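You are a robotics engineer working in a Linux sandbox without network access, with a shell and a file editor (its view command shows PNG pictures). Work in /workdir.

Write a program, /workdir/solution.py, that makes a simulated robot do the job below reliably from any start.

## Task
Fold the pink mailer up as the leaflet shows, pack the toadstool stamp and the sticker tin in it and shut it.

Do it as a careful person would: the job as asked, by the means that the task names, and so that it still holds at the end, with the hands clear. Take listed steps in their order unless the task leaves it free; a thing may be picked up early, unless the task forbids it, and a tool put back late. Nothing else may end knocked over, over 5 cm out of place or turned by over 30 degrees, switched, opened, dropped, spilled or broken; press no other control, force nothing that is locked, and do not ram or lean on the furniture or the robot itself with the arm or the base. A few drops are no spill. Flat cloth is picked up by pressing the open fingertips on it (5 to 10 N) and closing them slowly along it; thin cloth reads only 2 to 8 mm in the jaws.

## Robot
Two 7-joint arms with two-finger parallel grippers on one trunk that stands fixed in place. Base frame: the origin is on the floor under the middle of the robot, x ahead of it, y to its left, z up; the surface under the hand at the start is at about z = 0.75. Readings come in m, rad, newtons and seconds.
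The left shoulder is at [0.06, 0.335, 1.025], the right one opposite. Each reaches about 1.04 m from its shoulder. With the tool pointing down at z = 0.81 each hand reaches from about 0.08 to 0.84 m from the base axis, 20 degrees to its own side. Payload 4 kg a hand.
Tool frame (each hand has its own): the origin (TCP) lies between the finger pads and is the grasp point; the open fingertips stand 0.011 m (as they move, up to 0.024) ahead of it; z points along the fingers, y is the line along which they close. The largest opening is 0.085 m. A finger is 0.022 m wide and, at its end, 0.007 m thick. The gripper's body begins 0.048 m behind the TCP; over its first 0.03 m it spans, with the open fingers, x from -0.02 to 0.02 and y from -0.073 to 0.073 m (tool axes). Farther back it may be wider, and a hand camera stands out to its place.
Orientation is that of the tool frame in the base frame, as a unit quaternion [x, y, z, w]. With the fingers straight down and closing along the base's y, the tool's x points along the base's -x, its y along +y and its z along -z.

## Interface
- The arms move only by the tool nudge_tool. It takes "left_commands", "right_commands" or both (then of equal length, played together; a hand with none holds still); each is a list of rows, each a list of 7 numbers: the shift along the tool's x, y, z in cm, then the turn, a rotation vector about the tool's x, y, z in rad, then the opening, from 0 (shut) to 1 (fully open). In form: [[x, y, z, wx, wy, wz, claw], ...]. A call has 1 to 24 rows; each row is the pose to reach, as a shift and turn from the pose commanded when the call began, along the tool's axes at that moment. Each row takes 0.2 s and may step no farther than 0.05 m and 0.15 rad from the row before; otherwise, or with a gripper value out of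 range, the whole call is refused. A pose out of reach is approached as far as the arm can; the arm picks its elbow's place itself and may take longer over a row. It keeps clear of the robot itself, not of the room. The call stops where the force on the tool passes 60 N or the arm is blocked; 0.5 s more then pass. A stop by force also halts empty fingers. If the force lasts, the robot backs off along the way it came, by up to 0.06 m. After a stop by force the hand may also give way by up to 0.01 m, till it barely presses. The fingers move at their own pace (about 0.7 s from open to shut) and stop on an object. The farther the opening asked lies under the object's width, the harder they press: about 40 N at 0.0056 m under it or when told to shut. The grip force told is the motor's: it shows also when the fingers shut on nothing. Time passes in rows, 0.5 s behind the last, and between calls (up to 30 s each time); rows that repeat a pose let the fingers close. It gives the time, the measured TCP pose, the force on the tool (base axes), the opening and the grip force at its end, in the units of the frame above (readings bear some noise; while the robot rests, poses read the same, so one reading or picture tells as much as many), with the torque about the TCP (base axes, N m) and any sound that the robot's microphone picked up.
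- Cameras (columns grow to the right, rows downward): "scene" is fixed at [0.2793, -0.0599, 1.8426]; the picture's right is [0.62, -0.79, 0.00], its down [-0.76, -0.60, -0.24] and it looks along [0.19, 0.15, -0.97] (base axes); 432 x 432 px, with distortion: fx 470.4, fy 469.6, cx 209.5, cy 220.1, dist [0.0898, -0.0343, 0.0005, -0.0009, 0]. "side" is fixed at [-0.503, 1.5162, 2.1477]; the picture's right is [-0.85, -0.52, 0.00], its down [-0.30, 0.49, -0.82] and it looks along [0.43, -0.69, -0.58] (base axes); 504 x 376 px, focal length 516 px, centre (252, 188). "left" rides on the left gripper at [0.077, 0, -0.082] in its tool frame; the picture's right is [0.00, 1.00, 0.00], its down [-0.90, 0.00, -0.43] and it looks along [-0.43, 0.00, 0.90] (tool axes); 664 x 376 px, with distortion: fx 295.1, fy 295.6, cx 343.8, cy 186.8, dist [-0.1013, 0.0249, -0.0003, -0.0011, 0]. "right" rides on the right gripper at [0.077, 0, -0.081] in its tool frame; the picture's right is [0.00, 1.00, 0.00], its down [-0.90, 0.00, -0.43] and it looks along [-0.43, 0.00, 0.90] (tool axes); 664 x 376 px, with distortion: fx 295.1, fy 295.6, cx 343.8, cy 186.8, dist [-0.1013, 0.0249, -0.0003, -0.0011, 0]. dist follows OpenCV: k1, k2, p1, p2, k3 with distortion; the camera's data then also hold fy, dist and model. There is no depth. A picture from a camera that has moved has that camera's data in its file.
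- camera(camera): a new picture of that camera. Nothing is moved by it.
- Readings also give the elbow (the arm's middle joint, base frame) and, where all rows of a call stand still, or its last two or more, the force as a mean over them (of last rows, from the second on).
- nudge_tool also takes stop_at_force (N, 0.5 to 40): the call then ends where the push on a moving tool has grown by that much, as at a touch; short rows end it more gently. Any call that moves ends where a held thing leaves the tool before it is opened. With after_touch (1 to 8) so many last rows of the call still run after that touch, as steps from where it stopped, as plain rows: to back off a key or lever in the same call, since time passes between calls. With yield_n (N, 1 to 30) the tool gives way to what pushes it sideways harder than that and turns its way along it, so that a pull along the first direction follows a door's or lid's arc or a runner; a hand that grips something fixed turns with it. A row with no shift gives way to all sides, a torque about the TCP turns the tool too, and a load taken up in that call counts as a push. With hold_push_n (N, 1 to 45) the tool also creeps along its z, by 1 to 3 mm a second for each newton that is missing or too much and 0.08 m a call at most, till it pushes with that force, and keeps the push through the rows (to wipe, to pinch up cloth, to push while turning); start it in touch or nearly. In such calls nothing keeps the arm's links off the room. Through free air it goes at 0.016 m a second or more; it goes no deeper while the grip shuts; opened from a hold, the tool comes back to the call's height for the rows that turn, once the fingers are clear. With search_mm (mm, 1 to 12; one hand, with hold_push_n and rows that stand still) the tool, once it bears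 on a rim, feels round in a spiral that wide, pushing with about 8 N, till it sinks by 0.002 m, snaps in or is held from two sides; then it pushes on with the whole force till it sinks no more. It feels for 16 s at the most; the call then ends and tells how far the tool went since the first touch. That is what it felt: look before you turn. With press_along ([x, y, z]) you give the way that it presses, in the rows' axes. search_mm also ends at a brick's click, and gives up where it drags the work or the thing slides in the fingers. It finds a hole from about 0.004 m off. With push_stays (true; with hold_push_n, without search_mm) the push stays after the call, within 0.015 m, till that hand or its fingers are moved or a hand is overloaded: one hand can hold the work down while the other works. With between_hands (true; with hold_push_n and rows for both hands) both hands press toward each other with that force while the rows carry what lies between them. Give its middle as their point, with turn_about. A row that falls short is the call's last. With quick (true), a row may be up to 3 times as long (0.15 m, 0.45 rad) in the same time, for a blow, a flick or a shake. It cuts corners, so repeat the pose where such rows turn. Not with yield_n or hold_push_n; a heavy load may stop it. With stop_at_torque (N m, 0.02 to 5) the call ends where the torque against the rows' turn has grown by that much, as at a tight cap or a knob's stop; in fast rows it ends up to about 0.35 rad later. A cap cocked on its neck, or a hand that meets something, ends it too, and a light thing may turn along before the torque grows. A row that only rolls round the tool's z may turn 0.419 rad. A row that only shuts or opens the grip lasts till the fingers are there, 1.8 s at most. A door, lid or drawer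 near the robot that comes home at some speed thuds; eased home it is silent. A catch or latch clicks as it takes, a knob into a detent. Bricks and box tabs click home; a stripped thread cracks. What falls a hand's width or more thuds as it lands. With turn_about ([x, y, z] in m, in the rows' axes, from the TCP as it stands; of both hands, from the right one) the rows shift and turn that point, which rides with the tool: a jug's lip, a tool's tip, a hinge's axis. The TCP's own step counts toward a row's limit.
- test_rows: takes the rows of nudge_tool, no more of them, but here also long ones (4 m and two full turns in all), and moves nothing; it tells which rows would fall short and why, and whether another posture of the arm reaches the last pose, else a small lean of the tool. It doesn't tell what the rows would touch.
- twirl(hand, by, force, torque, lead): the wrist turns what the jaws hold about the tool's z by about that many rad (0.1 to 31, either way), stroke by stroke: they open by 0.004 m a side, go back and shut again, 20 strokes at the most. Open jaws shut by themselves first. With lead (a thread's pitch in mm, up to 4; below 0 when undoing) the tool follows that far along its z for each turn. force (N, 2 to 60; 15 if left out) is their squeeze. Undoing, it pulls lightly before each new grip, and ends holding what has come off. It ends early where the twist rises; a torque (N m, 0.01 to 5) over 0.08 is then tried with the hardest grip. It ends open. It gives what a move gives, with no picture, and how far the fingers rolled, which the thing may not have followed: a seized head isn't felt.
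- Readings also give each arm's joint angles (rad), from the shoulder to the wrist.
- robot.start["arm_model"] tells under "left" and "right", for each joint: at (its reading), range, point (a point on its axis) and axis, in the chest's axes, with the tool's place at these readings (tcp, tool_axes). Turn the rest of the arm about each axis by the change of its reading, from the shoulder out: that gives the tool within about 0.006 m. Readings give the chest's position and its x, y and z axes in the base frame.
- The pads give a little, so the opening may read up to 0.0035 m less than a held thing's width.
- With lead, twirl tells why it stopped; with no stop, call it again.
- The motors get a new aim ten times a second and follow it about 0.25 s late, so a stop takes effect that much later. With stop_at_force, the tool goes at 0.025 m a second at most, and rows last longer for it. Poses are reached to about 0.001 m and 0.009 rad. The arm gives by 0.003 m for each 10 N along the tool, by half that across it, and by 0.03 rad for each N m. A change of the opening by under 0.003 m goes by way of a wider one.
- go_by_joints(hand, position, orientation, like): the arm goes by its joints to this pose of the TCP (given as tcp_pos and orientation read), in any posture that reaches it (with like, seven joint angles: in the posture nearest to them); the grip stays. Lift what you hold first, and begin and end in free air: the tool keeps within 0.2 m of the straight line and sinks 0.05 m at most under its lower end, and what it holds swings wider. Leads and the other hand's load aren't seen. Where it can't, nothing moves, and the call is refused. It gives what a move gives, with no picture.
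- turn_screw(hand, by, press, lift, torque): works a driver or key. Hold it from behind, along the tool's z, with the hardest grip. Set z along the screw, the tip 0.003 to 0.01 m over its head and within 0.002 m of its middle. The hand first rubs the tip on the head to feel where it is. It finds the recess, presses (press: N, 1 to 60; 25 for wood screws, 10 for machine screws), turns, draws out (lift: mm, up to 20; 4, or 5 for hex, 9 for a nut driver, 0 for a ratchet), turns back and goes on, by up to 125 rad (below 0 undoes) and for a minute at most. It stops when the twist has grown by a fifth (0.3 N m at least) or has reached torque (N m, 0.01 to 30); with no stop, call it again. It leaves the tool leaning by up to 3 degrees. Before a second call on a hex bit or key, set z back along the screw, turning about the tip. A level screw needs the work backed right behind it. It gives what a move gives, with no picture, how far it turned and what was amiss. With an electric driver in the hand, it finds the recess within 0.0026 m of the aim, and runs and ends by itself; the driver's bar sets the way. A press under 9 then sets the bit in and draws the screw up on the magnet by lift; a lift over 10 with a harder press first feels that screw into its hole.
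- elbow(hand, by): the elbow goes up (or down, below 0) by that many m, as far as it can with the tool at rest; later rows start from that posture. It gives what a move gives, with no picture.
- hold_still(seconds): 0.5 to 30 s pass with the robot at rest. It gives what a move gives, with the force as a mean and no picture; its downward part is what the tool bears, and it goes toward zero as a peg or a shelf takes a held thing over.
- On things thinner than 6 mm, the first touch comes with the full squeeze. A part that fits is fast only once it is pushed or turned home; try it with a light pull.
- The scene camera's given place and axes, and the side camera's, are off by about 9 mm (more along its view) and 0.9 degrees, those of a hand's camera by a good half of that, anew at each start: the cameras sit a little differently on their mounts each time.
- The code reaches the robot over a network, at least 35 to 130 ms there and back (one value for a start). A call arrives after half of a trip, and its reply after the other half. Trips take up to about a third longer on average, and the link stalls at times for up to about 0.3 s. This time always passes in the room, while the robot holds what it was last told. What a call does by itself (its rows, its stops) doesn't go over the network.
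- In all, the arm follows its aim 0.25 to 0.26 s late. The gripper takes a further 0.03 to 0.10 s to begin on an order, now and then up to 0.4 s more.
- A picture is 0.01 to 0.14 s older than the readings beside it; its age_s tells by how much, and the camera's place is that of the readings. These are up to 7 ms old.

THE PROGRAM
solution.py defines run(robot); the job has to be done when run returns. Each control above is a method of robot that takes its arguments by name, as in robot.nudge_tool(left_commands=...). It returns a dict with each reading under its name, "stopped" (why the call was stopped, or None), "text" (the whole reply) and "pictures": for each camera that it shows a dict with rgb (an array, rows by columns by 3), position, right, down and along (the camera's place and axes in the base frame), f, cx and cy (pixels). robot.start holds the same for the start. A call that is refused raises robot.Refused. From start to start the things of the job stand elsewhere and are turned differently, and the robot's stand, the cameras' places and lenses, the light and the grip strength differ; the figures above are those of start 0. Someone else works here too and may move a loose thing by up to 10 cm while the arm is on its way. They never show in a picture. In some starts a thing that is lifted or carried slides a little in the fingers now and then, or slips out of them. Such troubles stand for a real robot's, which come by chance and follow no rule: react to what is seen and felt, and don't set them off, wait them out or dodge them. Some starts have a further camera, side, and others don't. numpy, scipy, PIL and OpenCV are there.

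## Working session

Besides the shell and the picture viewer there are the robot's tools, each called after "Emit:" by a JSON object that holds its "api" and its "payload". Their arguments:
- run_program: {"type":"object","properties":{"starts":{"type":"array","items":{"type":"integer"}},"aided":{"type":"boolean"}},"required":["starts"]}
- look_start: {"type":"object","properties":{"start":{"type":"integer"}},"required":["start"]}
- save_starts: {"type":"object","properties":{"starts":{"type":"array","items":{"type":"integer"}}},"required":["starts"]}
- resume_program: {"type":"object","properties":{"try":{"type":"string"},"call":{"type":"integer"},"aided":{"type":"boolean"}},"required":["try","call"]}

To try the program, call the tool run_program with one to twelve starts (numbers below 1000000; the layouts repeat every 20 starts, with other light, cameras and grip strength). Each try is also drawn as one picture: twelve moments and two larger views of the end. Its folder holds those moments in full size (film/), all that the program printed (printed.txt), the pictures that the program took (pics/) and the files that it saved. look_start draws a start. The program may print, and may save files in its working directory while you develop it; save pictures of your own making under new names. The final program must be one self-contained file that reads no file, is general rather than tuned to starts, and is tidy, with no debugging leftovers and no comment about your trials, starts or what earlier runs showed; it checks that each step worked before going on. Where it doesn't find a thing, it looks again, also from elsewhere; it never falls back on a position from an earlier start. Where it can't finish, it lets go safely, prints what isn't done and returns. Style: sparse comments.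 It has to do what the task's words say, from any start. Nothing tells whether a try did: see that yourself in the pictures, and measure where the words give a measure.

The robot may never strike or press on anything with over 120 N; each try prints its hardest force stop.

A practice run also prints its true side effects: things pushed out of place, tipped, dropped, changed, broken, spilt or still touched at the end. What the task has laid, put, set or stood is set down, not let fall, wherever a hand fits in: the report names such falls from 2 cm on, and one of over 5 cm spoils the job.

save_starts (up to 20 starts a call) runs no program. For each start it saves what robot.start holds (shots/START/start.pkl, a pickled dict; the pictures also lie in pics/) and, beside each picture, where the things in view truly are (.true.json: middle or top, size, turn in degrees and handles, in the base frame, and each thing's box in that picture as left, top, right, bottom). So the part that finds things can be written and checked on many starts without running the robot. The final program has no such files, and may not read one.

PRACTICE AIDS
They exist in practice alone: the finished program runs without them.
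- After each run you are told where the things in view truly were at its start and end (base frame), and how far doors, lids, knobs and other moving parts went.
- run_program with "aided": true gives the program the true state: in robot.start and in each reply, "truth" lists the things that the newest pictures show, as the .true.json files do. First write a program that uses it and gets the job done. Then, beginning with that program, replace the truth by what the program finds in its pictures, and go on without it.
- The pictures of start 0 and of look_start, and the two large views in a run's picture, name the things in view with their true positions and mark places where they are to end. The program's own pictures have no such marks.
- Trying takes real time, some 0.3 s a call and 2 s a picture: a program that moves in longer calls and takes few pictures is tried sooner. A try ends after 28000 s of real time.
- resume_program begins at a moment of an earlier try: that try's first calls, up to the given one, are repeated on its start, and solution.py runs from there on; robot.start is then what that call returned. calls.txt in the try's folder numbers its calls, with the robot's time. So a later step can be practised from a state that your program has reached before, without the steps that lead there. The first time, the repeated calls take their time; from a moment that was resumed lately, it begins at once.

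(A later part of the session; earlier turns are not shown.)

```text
truly, at the end (base frame, m): pink mailer middle [0.527, 0.06, 0.751], turned -86.0 degrees; toadstool stamp middle [0.516, 0.213, 0.759], turned 3.0 degrees; pink mailer inside top [0.531, 0.061, 0.753], turned -86.0 degrees; sticker tin middle [0.43, -0.384, 0.758], turned -161.0 degrees; pink mailer left lid wing middle [0.578, 0.162, 0.863], turned to 0.0 degrees (shut 90.0, open 0.0); pink mailer right lid wing middle [0.591, -0.034, 0.863], turned to 0.0 degrees (shut 90.0, open 0.0); pink mailer tuck flap middle [0.586, 0.064, 0.94], turned to 1.0 degrees (shut 90.0, open 0.0); pink mailer right wall top middle [0.533, -0.025, 0.811], turned to 86.1 degrees (shut 90.0, open 0.0); pink mailer left wall top middle [0.522, 0.145, 0.81], turned to 92.3 degrees (shut 90.0, open 0.0); pink mailer right outer wall middle [0.533, -0.028, 0.781], turned to 89.5 degrees (shut 90.0, open 0.0); pink mailer left outer wall middle [0.522, 0.149, 0.781], turned to 89.5 degrees (shut 90.0, open 0.0); pink mailer right inner wall middle [0.533, -0.021, 0.782], turned to 93.2 degrees (shut 90.0, open 0.0); pink mailer left back ear middle [0.553, 0.147, 0.78], turned to 89.4 degrees (shut 90.0, open 0.0); pink mailer right front ear middle [0.501, -0.027, 0.781], turned to 89.4 degrees (shut 90.0, open 0.0); pink mailer right back ear middle [0.564, -0.023, 0.78], turned to 89.4 degrees (shut 90.0, open 0.0); pink mailer left inner wall middle [0.522, 0.142, 0.781], turned to 87.0 degrees (shut 90.0, open 0.0)
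truly, parts that move: pink mailer right inner wall turns from 90 (shut) to 0 (open) degrees: 0 at the start, 0 to 109.8 on the way, 93.2 at the end; pink mailer right wall top turns from 90 (shut) to 0 (open) degrees: 0 at the start, -0.8 to 98.9 on the way, 86.1 at the end; pink mailer right outer wall turns from 90 (shut) to 0 (open) degrees: -0 at the start, -0.1 to 90.4 on the way, 89.5 at the end; pink mailer right front ear turns from 90 (shut) to 0 (open) degrees: -0 at the start, -36.2 to 172 on the way, 89.4 at the end; pink mailer right back ear turns from 90 (shut) to 0 (open) degrees: 0 at the start, -35 to 163.8 on the way, 89.4 at the end; pink mailer left back ear turns from 90 (shut) to 0 (open) degrees: 0 at the start, -35 to 165.8 on the way, 89.4 at the end; pink mailer left lid wing turns from 90 (shut) to 0 (open) degrees: 0 at the start, 0 to 0 on the way, 0 at the end; pink mailer left inner wall turns from 90 (shut) to 0 (open) degrees: 0 at the start, -0.1 to 109.8 on the way, 87 at the end
[332] trouble when trying to pack the stamp: stopped in row 17 (left hand): the held thing left the tool; the commanded pose is now the measured one
[342] trouble when trying to pack the stamp: stopped in row 1 (left hand): the force on the tool changed by as much as was asked; the commanded pose now lies on the row's line,
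[351] trouble when trying to pack the stamp: stopped in row 1 (left hand): the force on the tool changed by as much as was asked; the commanded pose now lies on the row's line,
[360] trouble when trying to pack the stamp: stopped in row 1 (left hand): the force on the tool changed by as much as was asked; the commanded pose now lies on the row's line,
[369] trouble when trying to pack the stamp: stopped in row 1 (left hand): the force on the tool changed by as much as was asked; the commanded pose now lies on the row's line,
[374] Stopped: could not pack the stamp. Not done: pack the stamp and the tin, shut the lid.
END 527,60 4 t0 bw=88 fw=86 lbe=89 lfe=89 liw=87 low=90 lwt=92 rbe=89 rfe=89 riw=93 row=90 rwt=86 tf=1

start 111: the program ran to its end; ended at 768 s after 426 calls; force stops 0; side effects: none; picture: runs/054_start111/film.png
truly, at the start (base frame, m): pink mailer middle [0.523, 0.014, 0.751], turned -147.0 degrees; toadstool stamp middle [0.507, 0.394, 0.759], turned 102.0 degrees; pink mailer inside top [0.525, 0.011, 0.753], turned -147.0 degrees; sticker tin middle [0.335, -0.261, 0.758], turned -64.0 degrees; pink mailer right lid wing middle [0.531, -0.178, 0.751], turned to 0.0 degrees (shut 90.0, open 0.0); pink mailer left front ear middle [0.569, 0.142, 0.751], turned to -0.0 degrees (shut 90.0, open 0.0); pink mailer right back ear middle [0.477, -0.113, 0.751], turned to 0.0 degrees (shut 90.0, open 0.0); pink mailer front wall middle [0.477, 0.083, 0.751], turned to 0.0 degrees (shut 90.0, open 0.0); pink mailer lid middle [0.613, -0.123, 0.751], turned to -0.0 degrees (shut 90.0, open 0.0); pink mailer tuck flap middle [0.656, -0.188, 0.751], turned to -0.0 degrees (shut 90.0, open 0.0); pink mailer back wall middle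 [0.568, -0.055, 0.751], turned to -0.0 degrees (shut 90.0, open 0.0); pink mailer right wall top middle [0.397, -0.068, 0.751], turned to 0.0 degrees (shut 90.0, open 0.0); pink mailer right inner wall middle [0.37, -0.086, 0.751], turned to 0.0 degrees (shut 90.0, open 0.0); pink mailer right outer wall middle [0.424, -0.05, 0.751], turned to -0.0 degrees (shut 90.0, open 0.0); pink mailer left outer wall middle [0.621, 0.079, 0.751], turned to -0.0 degrees (shut 90.0, open 0.0); pink mailer left wall top middle [0.649, 0.097, 0.751], turned to 0.0 degrees (shut 90.0, open 0.0)
truly, at the end (base frame, m): pink mailer middle [0.533, 0.069, 0.751], turned -84.0 degrees; toadstool stamp middle [0.529, 0.116, 0.762], turned 7.0 degrees; pink mailer inside top [0.537, 0.07, 0.753], turned -84.0 degrees; sticker tin middle [0.534, 0.054, 0.761], turned 1.0 degrees; pink mailer right wall top middle [0.543, -0.015, 0.811], turned to 89.7 degrees (shut 90.0, open 0.0); pink mailer left wall top middle [0.524, 0.154, 0.811], turned to 88.7 degrees (shut 90.0, open 0.0); pink mailer right outer wall middle [0.543, -0.019, 0.781], turned to 89.5 degrees (shut 90.0, open 0.0); pink mailer left outer wall middle [0.523, 0.158, 0.781], turned to 89.5 degrees (shut 90.0, open 0.0); pink mailer right lid wing middle [0.543, -0.007, 0.788], turned to 89.3 degrees (shut 90.0, open 0.0); pink mailer left back ear middle [0.554, 0.157, 0.78], turned to 89.5 degrees (shut 90.0, open 0.0); pink mailer left lid wing middle [0.527, 0.146, 0.788], turned to 90.8 degrees (shut 90.0, open 0.0); pink mailer right front ear middle [0.511, -0.019, 0.781], turned to 89.4 degrees (shut 90.0, open 0.0); pink mailer right inner wall middle [0.542, -0.011, 0.782], turned to 89.6 degrees (shut 90.0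, open 0.0); pink mailer left inner wall middle [0.524, 0.15, 0.782], turned to 90.6 degrees (shut 90.0, open 0.0); pink mailer right back ear middle [0.572, -0.012, 0.78], turned to 89.5 degrees (shut 90.0, open 0.0); pink mailer left front ear middle [0.493, 0.151, 0.781], turned to 89.4 degrees (shut 90.0, open 0.0)
truly, parts that move: pink mailer right lid wing turns from 90 (shut) to 0 (open) degrees: 0 at the start, 0 to 172 on the way, 89.3 at the end; pink mailer left front ear turns from 90 (shut) to 0 (open) degrees: -0 at the start, -34.8 to 171.7 on the way, 89.4 at the end; pink mailer right back ear turns from 90 (shut) to 0 (open) degrees: 0 at the start, -32.7 to 165.6 on the way, 89.5 at the end; pink mailer front wall turns from 90 (shut) to 0 (open) degrees: 0 at the start, 0 to 151.6 on the way, 87.1 at the end; pink mailer lid turns from 90 (shut) to 0 (open) degrees: -0 at the start, -6.3 to 91.5 on the way, 91.4 at the end; pink mailer tuck flap turns from 90 (shut) to 0 (open) degrees: -0 at the start, -0 to 102.6 on the way, 87.8 at the end; pink mailer back wall turns from 90 (shut) to 0 (open) degrees: -0 at the start, -0 to 150.7 on the way, 89.8 at the end; pink mailer right wall top turns from 90 (shut) to 0 (open) degrees: 0 at the start, -0.8 to 98.7 on the way, 89.7 at the end
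[426] The mailer is folded, packed and shut.
END 533,69 6 t0 bw=90 fw=87 lbe=90 lfe=89 liw=91 llw=91 low=90 lwt=89 l=91 rbe=90 rfe=89 riw=90 rlw=89 row=90 rwt=90 tf=88
```

```bash
cd /workdir && ls && cat steps.py | wc -l && cat job.py | wc -l && tail -60 runs/054_start110/dev.txt
```

```text
__pycache__
cl.py
coll.py
core.py
cstat.py
cstat_lib.py
dbg.py
dev.py
earopt.py
earsearch.py
ev.py
ev2.py
ev3.py
ev4.py
exp.py
eyes.py
final.py
fold.py
geo.py
ik.py
job.py
lg.py
lib0.py
mjob.py
mk.sh
mock.py
model.py
mshort.sh
mtest.py
mtest2.py
pics
pr.sh
runs
shots
showlooks.py
shut.py
solution.py
start0
steps.py
summ.sh
t1.py
t10.py
t11.py
t12.py
t13.py
t14.py
t15.py
t2.py
t3.py
t4.py
t5.py
t6.py
t7.py
t8.py
t9.py
tab.py
teyes.py
th.py
things.py
tools.py
top.py
v
483
244
[251] pressed l [85.6 22.5 25.9] F [ 0.8 -1.1  8.9] 523,70 3 t0 bw=87 fw=78 lbe=88 lfe=91 liw=1 low=42 lwt=1 rbe=86 rfe=90 tf=1
[253] poke r [ 40.8 -59.   42.9] F [ 0.1 -0.   0.1] 525,69 4 t0 bw=87 fw=90 lbe=87 lfe=91 liw=1 low=42 lwt=1 rbe=86 rfe=90 row=41
[256] 92 r [125.5  -3.6 101.9] F [ 0.3 -0.4 -0.1] 524,69 3 t1 bw=88 lbe=88 lfe=91 liw=1 low=42 lwt=1 rfe=90 riw=4 row=90 rwt=5
[257] 96 r [82.7 -2.6 54.5] F [0.7 0.6 1.6] 524,70 3 t0 lbe=88 lfe=91 liw=1 low=42 lwt=1 rbe=90 rfe=90 riw=11 row=90 rwt=82
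[258] 144 r [87.7 -3.8 18.3] F [-2.1  0.5  0.6] 524,70 3 t0 bw=87 lbe=88 lfe=91 liw=1 low=42 lwt=1 rbe=90 rfe=90 riw=43 row=90 rwt=99
[259] shut 34.2 r [80.  -2.6 22.2] F [-1.   0.3  1.2] 526,69 4 t0 fw=86 lbe=87 lfe=90 liw=1 low=42 lwt=1 rbe=90 rfe=90 riw=51 row=90 rwt=98
[260] shut 27.2 r [80.7 -2.5 13.6] F [-1.9 -0.3  4.1] 526,68 4 t0 fw=86 lbe=86 lfe=90 liw=1 low=42 lwt=1 rbe=89 rfe=89 riw=61 row=90 rwt=98
[261] shut 22.4 r [82.8 -2.4 13.9] F [ 0.1 -1.1  6.6] 526,69 4 t0 fw=86 lbe=87 lfe=90 liw=1 low=42 lwt=1 rbe=89 rfe=89 riw=80 row=89 rwt=86
[262] shut 13.8 r [86.3 -2.5 14.1] F [ 3.1 -1.9  8.3] 526,69 4 t0 fw=86 lbe=87 lfe=90 liw=1 low=42 lwt=1 rbe=90 rfe=90 riw=106 row=90 rwt=69
[263] shut 10.0 r [87.  -2.7 13.9] F [ 3.9 -2.6  8.9] 526,70 4 t0 fw=86 lbe=87 lfe=90 liw=1 low=42 lwt=1 rbe=90 rfe=90 riw=110 row=90 rwt=70
[265] light 10.1 r [86.7 -3.6 19.9] F [ 2.  -1.1  0.6] 525,70 3 t0 fw=86 lbe=88 lfe=90 liw=1 low=42 lwt=1 rbe=90 rfe=90 riw=101 row=90 rwt=79
[266]   !! heard click, click
[266] stroke 9.9 r [86.4 -2.  12.9] F [ 4.9 -0.9  8.5] 525,70 3 t0 fw=86 lbe=88 lfe=90 liw=1 low=42 lwt=1 rbe=90 rfe=90 riw=100 row=90 rwt=80
[267] open r [83.3 -3.1  9.5] F [-0.2 -0.  -0. ] 525,70 3 t0 fw=86 lbe=88 lfe=90 liw=1 low=42 lwt=1 rbe=90 rfe=89 riw=99 row=90 rwt=80
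[268] up r [ 83.   -3.8 120.8] F [ 0.1  0.7 -0.8] 525,70 3 t0 bw=88 fw=86 lbe=88 lfe=90 liw=1 low=42 lwt=1 riw=99 rwt=80
[274] SEEN 525,70 3 wall-=86 wall+=88 ear+-=93 ear++=84 outer+=89 top+=90 inner+=96 ear--=92 ear-+=89 outer-=40 1.000
[274] > lock the right inner wall
[281] held r [80.9 -3.4 61.7] F [ 0.8 -0.5 16.2] 525,70 3 t0 bw=88 fw=86 lbe=87 lfe=90 rbe=90 rfe=90 riw=94 row=90 rwt=87 tf=1
[286] SEEN 525,69 3 wall-=86 wall+=87 ear+-=93 ear++=83 outer+=89 top+=91 inner+=94 ear--=92 ear-+=89 outer-=40 1.000
[286] > lock the left inner wall
[292] wall 9.7 r [84.2 -0.1 31.8] F [-0.   0.4  2.9] 526,71 3 t0 bw=88 fw=86 lbe=87 lfe=90 rbe=90 rfe=89 riw=94 row=90 rwt=87 tf=1
[294] 92 l [126.1  -2.9 102.2] F [ 0.4 -0.1  0.2] 526,71 3 t0 fw=86 lfe=90 liw=4 low=90 lwt=5 rbe=90 rfe=90 riw=94 row=90 rwt=87
[295] 96 l [81.3 -2.4 55.3] F [ 1.  -0.3  1.6] 526,70 3 t0 lbe=90 lfe=90 liw=10 low=90 lwt=82 rbe=90 rfe=90 riw=94 row=90 rwt=87
[296] 144 l [87.3 -3.5 18.8] F [-1.   0.3  1.6] 526,71 3 t0 lbe=90 lfe=90 liw=43 low=90 lwt=99 rbe=90 rfe=89 riw=94 row=90 rwt=87
[297] shut 34.2 l [79.9 -3.5 22.1] F [-1.2 -0.3  1.4] 526,72 3 t0 fw=86 lbe=90 lfe=90 liw=53 low=90 lwt=99 rbe=89 rfe=89 riw=94 row=90 rwt=87
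[298] shut 26.9 l [79.  -2.6 12.1] F [-4.6 -0.4  5.8] 526,72 3 t0 fw=86 lbe=90 lfe=90 liw=61 low=90 lwt=98 rbe=89 rfe=89 riw=94 row=90 rwt=87
[299] shut 19.6 l [82.8 -2.3 12.7] F [-1.1 -1.   6.5] 526,72 3 t0 fw=86 lbe=89 lfe=89 liw=88 low=89 lwt=80 rbe=89 rfe=89 riw=94 row=90 rwt=87
[300] shut 12.5 l [85.4 -2.3 12.4] F [ 0.8 -1.   7.1] 526,71 3 t0 fw=86 lbe=90 lfe=90 liw=107 low=90 lwt=70 rbe=89 rfe=89 riw=94 row=90 rwt=87
[301] shut 9.5 l [86.  -2.5 12.5] F [ 1.8 -0.3  6.8] 526,70 3 t0 fw=86 lbe=90 lfe=90 liw=110 low=90 lwt=70 rbe=90 rfe=89 riw=94 row=90 rwt=87
[303] light 9.3 l [85.2 -3.9 19.9] F [ 2.1 -0.3  0.4] 526,70 3 t0 lbe=90 lfe=90 liw=101 low=90 lwt=79 rbe=90 rfe=90 riw=94 row=90 rwt=87
[304] stroke 9.3 l [85.  -3.6 19.7] F [ 4.9 -5.4 19. ] 526,69 3 t0 lbe=90 lfe=90 liw=101 low=90 lwt=80 rbe=90 rfe=90 riw=94 row=90 rwt=87
[305]   !! heard click, click
[305] open l [82.9 -3.1 10.4] F [ 0.1  0.2 -0.2] 526,70 3 t0 fw=86 lbe=90 lfe=89 liw=100 low=90 lwt=80 rbe=90 rfe=90 riw=94 row=90 rwt=87
[306] up l [ 84.   -2.  121.2] F [-0.7 -0.4 -0.2] 526,70 3 t0 bw=88 fw=86 liw=100 lwt=80 rbe=90 rfe=90 riw=94 row=90 rwt=87
[312] SEEN 526,70 3 wall-=86 wall+=87 ear+-=93 ear++=83 outer+=88 top+=91 inner+=94 ear--=92 ear-+=85 outer-=88 top-=92 inner-=94 0.999
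[312] > lock the left inner wall
[319] held l [81.  -3.7 61. ] F [ 0.9 -0.4 16.9] 526,70 3 t0 bw=88 fw=86 lbe=90 lfe=90 liw=87 low=90 lwt=94 riw=93 rwt=86 tf=1
[324] SEEN 525,70 3 wall-=86 wall+=87 ear+-=93 ear++=82 outer+=88 top+=91 inner+=94 ear--=92 ear-+=83 outer-=88 top-=92 inner-=93 0.999
[324] > pack the stamp
[329] picked 39.9 l [356.9 -76.1   6. ] F [-0.1 -0.1  0. ] 526,71 3 t0 lbe=89 lfe=89 liw=87 low=90 lwt=93 rbe=89 rfe=89 riw=93 row=90 rwt=86 tf=1
[332]   STOP stopped in row 17 (left hand): the held thing left the tool; the commanded pose is now the measured one
[332] trouble when trying to pack the stamp: stopped in row 17 (left hand): the held thing left the tool; the commanded pose is now the measured one
[338] SEEN 525,70 3 wall-=87 wall+=87 ear+-=93 ear++=82 outer+=88 top+=92 inner+=94 ear--=92 ear-+=81 outer-=88 top-=93 inner-=93 0.999
[338] > pack the stamp
[342]   STOP stopped in row 1 (left hand): the force on the tool changed by as much as was asked; the commanded pose now lies on the 
[342] trouble when trying to pack the stamp: stopped in row 1 (left hand): the force on the tool changed by as much as was asked; the commanded pose now lies on the row's line, as far along as the tool got
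[347] SEEN 526,65 4 wall-=86 wall+=87 ear+-=93 ear++=82 outer+=89 top+=92 inner+=94 ear--=92 ear-+=79 outer-=88 top-=93 inner-=93 0.999
[347] > pack the stamp
[351]   STOP stopped in row 1 (left hand): the force on the tool changed by as much as was asked; the commanded pose now lies on the 
[351] trouble when trying to pack the stamp: stopped in row 1 (left hand): the force on the tool changed by as much as was asked; the commanded pose now lies on the row's line, as far along as the tool got
[356] SEEN 526,63 4 wall-=86 wall+=87 ear+-=93 ear++=82 outer+=89 top+=92 inner+=94 ear--=92 ear-+=78 outer-=88 top-=94 inner-=92 1.000
[356] > pack the stamp
[360]   STOP stopped in row 1 (left hand): the force on the tool changed by as much as was asked; the commanded pose now lies on the 
[360] trouble when trying to pack the stamp: stopped in row 1 (left hand): the force on the tool changed by as much as was asked; the commanded pose now lies on the row's line, as far along as the tool got
[365] SEEN 526,62 4 wall-=87 wall+=87 ear+-=93 ear++=82 outer+=88 top+=92 inner+=94 ear--=93 ear-+=78 outer-=88 top-=94 inner-=92 1.000
[365] > pack the stamp
[369]   STOP stopped in row 1 (left hand): the force on the tool changed by as much as was asked; the commanded pose now lies on the 
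[369] trouble when trying to pack the stamp: stopped in row 1 (left hand): the force on the tool changed by as much as was asked; the commanded pose now lies on the row's line, as far along as the tool got
[374] SEEN 527,60 4 wall-=86 wall+=86 ear+-=93 ear++=82 outer+=88 top+=92 inner+=93 ear--=93 ear-+=78 outer-=88 top-=94 inner-=92 1.000
[374] Stopped: could not pack the stamp. Not done: pack the stamp and the tin, shut the lid.
```

```bash
cd /workdir && cat core.py model.py
```

```text
import re
from contextlib import suppress

import numpy as np
import cv2
from scipy.spatial.transform import Rotation

RIGHT, LEFT = 1, -1
NAME = {RIGHT: 'right', LEFT: 'left'}
FULL_OPENING = 85.4
TABLE = 0.75


class Failed(Exception):
    pass


def vec(*a):
    return np.array(a, float)


def rot(axis, degrees):
    axis = np.asarray(axis, float)
    return Rotation.from_rotvec(axis / np.linalg.norm(axis) * np.radians(degrees)).as_matrix()


def cs(degrees):
    return np.cos(np.radians(degrees)), np.sin(np.radians(degrees))


U, V, W = np.eye(3)


def tip_length(opening):
    """How far the fingertips stand ahead of the TCP (mm)."""
    return np.sqrt(57.5 ** 2 - (37 - (FULL_OPENING - opening) / 2) ** 2) - 33


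def attitude(out=0.0, back=0.0, azimuth=90.0):
    """Axes of a right hand leaning to +u and +v, its camera turned from +v toward -u."""
    lean = Rotation.from_rotvec(np.radians([-back, out, 0])).as_matrix()
    return lean @ rot(W, azimuth) @ np.array([V, U, -W]).T


def attitude_angles(R):
    axis = np.cross(W, -R[:, 2])
    size = np.linalg.norm(axis)
    lean = axis * np.arctan2(size, -R[2, 2]) / max(size, 1e-12)
    x = Rotation.from_rotvec(-lean).apply(R[:, 0].copy())
    azimuth = (np.degrees(np.arctan2(-x[0], x[1])) + 120) % 360 - 120
    return vec(np.degrees(lean[1]), -np.degrees(lean[0]), azimuth)


class Pose:
    """Middle of the fingertips, tool axes and opening of a hand (mm; a left hand is mirrored)."""

    def __init__(self, at, R, opening=0.0, point=(0, 0, 0)):
        self.R = R if np.ndim(R) == 2 else attitude(*R)
        self.tip = np.asarray(at, float) - self.R @ np.asarray(point, float)
        self.opening = opening

    def moved(self, u=0.0, v=0.0, w=0.0, along=0.0, opening=None):
        return Pose(self.tip + vec(u, v, w) + along * self.R[:, 2], self.R,
                    self.opening if opening is None else opening)

    def lowest(self):
        return self.tip[2] - 11 * abs(self.R[2, 0]) - (self.opening / 2 + 7) * abs(self.R[2, 1])

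    def at_height(self, w):
        return self.moved(w=w - self.lowest())


class Frame:
    """A place on the table: u to the right, v ahead (the mailer's lid side), w up, in mm."""

    def __init__(self, x, y, turn=0.0):
        self.origin = vec(x, y, TABLE)
        self.turn = turn
        self.R = rot(W, turn - 90)

    def to_world(self, p):
        return self.origin + np.asarray(p, float) @ self.R.T / 1000

    def to_local(self, p):
        return (np.asarray(p, float) - self.origin) @ self.R * 1000


class Linkage:
    """Predicts where an arm will put its elbow."""

    def __init__(self, model, chest):
        self.zero = vec(*model['at'])
        self.low, self.high = np.array(model['range']).T
        self.points = np.array(model['point']) + chest
        self.axes = np.array(model['axis']) / np.linalg.norm(model['axis'], axis=1)[:, None]
        self.tool = vec(*model['tcp']) + chest, np.array(model['tool_axes']).T

    def forward(self, joints):
        R, t, points, axes = np.eye(3), np.zeros(3), [], []
        for p, a, r in zip(self.points, self.axes,
                           Rotation.from_rotvec(self.axes * (joints - self.zero)[:, None]).as_matrix()):
            points.append(R @ p + t)
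            axes.append(R @ a)
            R, t = R @ r, t + R @ (p - r @ p)
        return R @ self.tool[0] + t, R @ self.tool[1], np.array(points), np.array(axes)

    def elbows(self, joints, rows):
        for p, R, _ in rows:
            free = np.ones(7, bool)
            for _ in range(3):
                t, now, points, axes = self.forward(joints)
                J = np.vstack([np.cross(axes, t - points).T, axes.T]) * free
                error = np.r_[p - t, Rotation.from_matrix(R @ now.T).as_rotvec()]
                joints = joints + J.T @ np.linalg.solve(J @ J.T + 1e-5 * np.eye(6), error)
                free &= (self.low < joints) & (joints < self.high)
                joints = np.clip(joints, self.low, self.high)
            yield points[3]


class Arms:
    ELBOW_ROOM = {RIGHT: 0.43, LEFT: 0.58}
    POSTURE = [-0.3, 0.65, -0.6, 1.2, 0.05, 1.5, 2.55]

    def __init__(self, robot, frame, watch):
        self.robot = robot
        self.frame = frame
        self.watch = watch
        self.reading = robot.start
        self.sounds = ''
        self.pushing = set()
        chest = vec(*robot.start['chest position'])
        self.linkage = {s: Linkage(robot.start['arm_model'][NAME[s]], chest) for s in NAME}
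        self.aim = {s: self.tcp(s) for s in NAME}
        self.opening = {s: min(self.width(s), FULL_OPENING) for s in NAME}

    def tcp(self, s):
        return (vec(*self.reading[NAME[s] + '_tcp_pos']),
                Rotation.from_quat(self.reading[NAME[s] + '_orientation']).as_matrix())

    def joints(self, s):
        return vec(*self.reading[NAME[s] + '_joint angles'])

    def width(self, s):
        return self.reading[NAME[s] + '_grip_width'] * 1000

    def force(self, s):
        f = self.reading.get(NAME[s] + '_mean force', self.reading[NAME[s] + '_force'])
        return vec(*f) @ self.frame.R * vec(s, 1, 1)

    def to_pose(self, s, p, R, opening):
        tip = self.frame.to_local(p + R[:, 2] * tip_length(opening) / 1000) * vec(s, 1, 1)
        return Pose(tip, np.diag([s, 1, 1]) @ self.frame.R.T @ R @ np.diag([1, s, 1]), opening)

    def from_pose(self, s, pose):
        R = self.frame.R @ np.diag([s, 1, 1]) @ pose.R @ np.diag([1, s, 1])
        tip = self.frame.to_world(pose.tip * vec(s, 1, 1))
        return tip - R[:, 2] * tip_length(pose.opening) / 1000, R, pose.opening

    def aimed(self, s):
        return self.to_pose(s, *self.aim[s], self.opening[s])

    def measured(self, s):
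        return self.to_pose(s, *self.tcp(s), min(self.width(s), FULL_OPENING))

    def track(self, s, poses, step, turn):
        """Rows of at most `step` mm and `turn` degrees through the poses."""
        def angles(pose):
            return attitude_angles(rot(W, s * self.frame.turn) @ pose.R)

        rows, a = [], self.aimed(s)
        for b in poses:
            ea, eb = angles(a), angles(b)
            n = max(1, int(np.ceil(max(np.linalg.norm(b.tip - a.tip) / step,
                                       np.linalg.norm(eb - ea) / turn) - 1e-6)))
            for t in np.arange(1, n + 1) / n:
                R = rot(W, -s * self.frame.turn) @ attitude(*(ea + t * (eb - ea)))
                between = Pose(a.tip + t * (b.tip - a.tip), R, a.opening + t * (b.opening - a.opening))
                rows.append(self.from_pose(s, between))
            a = b
        return rows

    def commands(self, s, rows):
        p0, R0 = self.aim[s]
        return [[*map(float, (p - p0) @ R0 * 100), *map(float, Rotation.from_matrix(R0.T @ R).as_rotvec()),
                 float(np.clip(opening / FULL_OPENING, 0, 1))] for p, R, opening in rows]

    def rows_with_room(self, s, rows, extra=0.0):
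        """How many rows can run before the elbow swings out toward the furniture."""
        elbows = self.linkage[s].elbows(self.joints(s), rows)
        limit = max(self.ELBOW_ROOM[s] + extra, -s * self.reading[NAME[s] + '_elbow'][1] + 0.005)
        return next((i for i, elbow in enumerate(elbows) if -s * elbow[1] > limit), len(rows))

    def straighten(self, s):
        """Brings the arm back to its usual posture and its aim where it has drifted from them."""
        if np.abs(self.joints(s) - self.POSTURE)[[0, 2, 4]].max() > 0.25 or s in self.pushing:
            self.pushing.discard(s)
            p, R = self.aim[s]
            self.reading = self.robot.go_by_joints(hand=NAME[s], position=p.tolist(), like=self.POSTURE,
                                                   orientation=Rotation.from_matrix(R).as_quat().tolist())
            note(self)

    def play(self, tracks, rest=0, carrying=False, **options):
        n = max(map(len, tracks.values())) + rest
        tracks = {s: t + t[-1:] * (n - len(t)) for s, t in tracks.items()}
        while n:
            m = min(n, 24)
            for s, t in tracks.items():
                for _ in range(3):
                    if self.rows_with_room(s, t[:m]) < min(m, 3) and self.joints(s)[5] > 0.35:
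                        self.reading = self.robot.elbow(hand=NAME[s], by=0.02)
                if not self.rows_with_room(s, t[:1], 0.07):
                    raise Failed('the elbow would swing out too far')
                m = max(1, self.rows_with_room(s, t[:m]))
            self.reading = self.robot.nudge_tool(**{NAME[s] + '_commands': self.commands(s, t[:m])
                                                    for s, t in tracks.items()}, **options)
            self.sounds += str(self.reading.get('heard', ''))
            note(self)
            stopped = self.reading['stopped']
            if stopped:
                for s in {*tracks, *(set(NAME) - self.pushing)}:
                    tracks.setdefault(s, [(*self.aim[s], self.opening[s])] * n)
                    self.aim[s] = self.tcp(s)
                if carrying or 'left the tool' not in stopped:
                    raise Failed(stopped)
                m = max(0, int(re.search(r'row (\d+)', stopped).group(1)) - 2)
            elif any('out of reach' in key for key in self.reading):
                self.aim = {s: self.tcp(s) for s in NAME}
                raise Failed('a pose was out of reach')
            else:
                for s, t in tracks.items():
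                    self.aim[s], self.opening[s] = t[m - 1][:2], t[m - 1][2]
            n -= m
            tracks = {s: t[m:] for s, t in tracks.items()}

    def keep_pushing(self, s, force):
        self.move(s, self.aimed(s), rest=2, hold_push_n=force, push_stays=True)
        self.pushing.add(s)

    def move(self, s, *poses, **options):
        self.move_both({s: poses}, **options)

    def move_both(self, paths, step=30.0, turn=7.0, **options):
        self.play({s: self.track(s, poses, step, turn) for s, poses in paths.items()}, **options)

    def approach(self, poses, distance=100.0):
        """Comes down on the mailer, and looks on the way that it is still in its place."""
        for along, step in ((-distance, 30), (0, 11)):
            self.move_both({s: [pose.moved(along=along)] for s, pose in poses.items()}, step=step)
            self.watch()

    def carry(self, poses, goal):
        """Keeps the hands' poses while the frame slides to the goal."""
        start, tracks = self.frame, {s: [] for s in poses}
        n = int(np.linalg.norm(goal.origin - start.origin) * 70 + abs(goal.turn - start.turn) / 7) + 1
        for t in np.arange(1, n + 1) / n:
            self.frame = Frame(*(start.origin + t * (goal.origin - start.origin))[:2],
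                               start.turn + t * (goal.turn - start.turn))
            for s, pose in poses.items():
                tracks[s].append(self.from_pose(s, pose))
        self.play(tracks, rest=2)


# The mailer's blank in mm: the base's middle is the origin, the lid lies toward +v.
CARD = 3.0
HALF_WIDTH, HALF_DEPTH, WALL = 88.3, 53.5, 59.0
EAR_HINGE, WING_HINGE, LID_HINGE, TUCK_HINGE, TUCK_END = 85.3, 77.5, 112.5, 216.0, 268.8
TOP_HINGE, INNER_HINGE, INNER_END = 147.3, 153.8, 213.0
FRONT, BACK = -1, 1


def blank_panels():
    """name: (parent, outward direction, distance of the crease, outline)"""
    def both(half, flip):
        return half + [tuple(np.multiply(p, flip)) for p in half[::-1]]

    notch = [(10.5 * cs(a)[0], 10.5 * cs(a)[1] - LID_HINGE) for a in (0, 36, 72)]
    corner = [(50.3 + 22 * cs(a)[0], TUCK_END - 22 + 22 * cs(a)[1]) for a in (0, 30, 60, 90)]
    ear = [(EAR_HINGE, 57), (131, 57), (134.5, 61), (134.5, 95), (110, 108.8), (EAR_HINGE, 110.7)]
    wing = [(WING_HINGE, 115), (85, 116), (93, 119.5), (101, 125.5), (109, 133.5), (117, 143.5),
            (127, 159), (127, 191.5), (WING_HINGE, 209)]
    outer = [(HALF_WIDTH, HALF_DEPTH), (93, 55), (TOP_HINGE, 55)]
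    inner = [(INNER_HINGE, 50.5), (211.3, 48), (211.3, 38), (213.8, 37), (213.8, 19.5), (211.3, 18.5)]
    panels = {
        'base': (None, W, 0, both([(HALF_WIDTH, -HALF_DEPTH), (HALF_WIDTH, HALF_DEPTH)], (-1, 1))),
        ('wall', FRONT): ('base', -V, HALF_DEPTH, both([(85.4, -HALF_DEPTH), (85.4, -LID_HINGE)] + notch, (-1, 1))),
        ('wall', BACK): ('base', V, HALF_DEPTH, both([(85.4, HALF_DEPTH), (85.4, LID_HINGE)], (-1, 1))),
        'lid': (('wall', BACK), V, LID_HINGE, both([(WING_HINGE, LID_HINGE), (WING_HINGE, TUCK_HINGE)], (-1, 1))),
        'tuck': ('lid', V, TUCK_HINGE, both([(72.3, TUCK_HINGE)] + corner, (-1, 1))),
    }
    for s in (RIGHT, LEFT):
        for e in (FRONT, BACK):
            panels['ear', s, e] = ('wall', e), s * U, EAR_HINGE, np.multiply(ear, (s, e))
        panels['wing', s] = 'lid', s * U, WING_HINGE, np.multiply(wing, (s, 1))
        panels['outer', s] = 'base', s * U, HALF_WIDTH, np.multiply(both(outer, (1, -1)), (s, 1))
        panels['top', s] = (('outer', s), s * U, TOP_HINGE,
                            np.multiply(both([(TOP_HINGE, 55), (INNER_HINGE, 50.5)], (1, -1)), (s, 1)))
        panels['inner', s] = ('top', s), s * U, INNER_HINGE, np.multiply(both(inner, (1, -1)), (s, 1))
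    return {name: (*p[:3], np.c_[p[3], np.full(len(p[3]), CARD / 2)]) for name, p in panels.items()}


PANELS = blank_panels()


def placements(angles):
    """Rotation and shift of each panel for the given crease angles."""
    placed = {'base': (np.eye(3), np.zeros(3))}
    for name, (parent, outward, distance, _) in PANELS.items():
        if parent:
            R, t = placed[parent]
            if angles.get(name):
                turn = rot(np.cross(outward, W), angles[name])
                crease = outward * distance + W * CARD / 2
                R, t = R @ turn, t + R @ (crease - turn @ crease)
            placed[name] = R, t
    return placed
```

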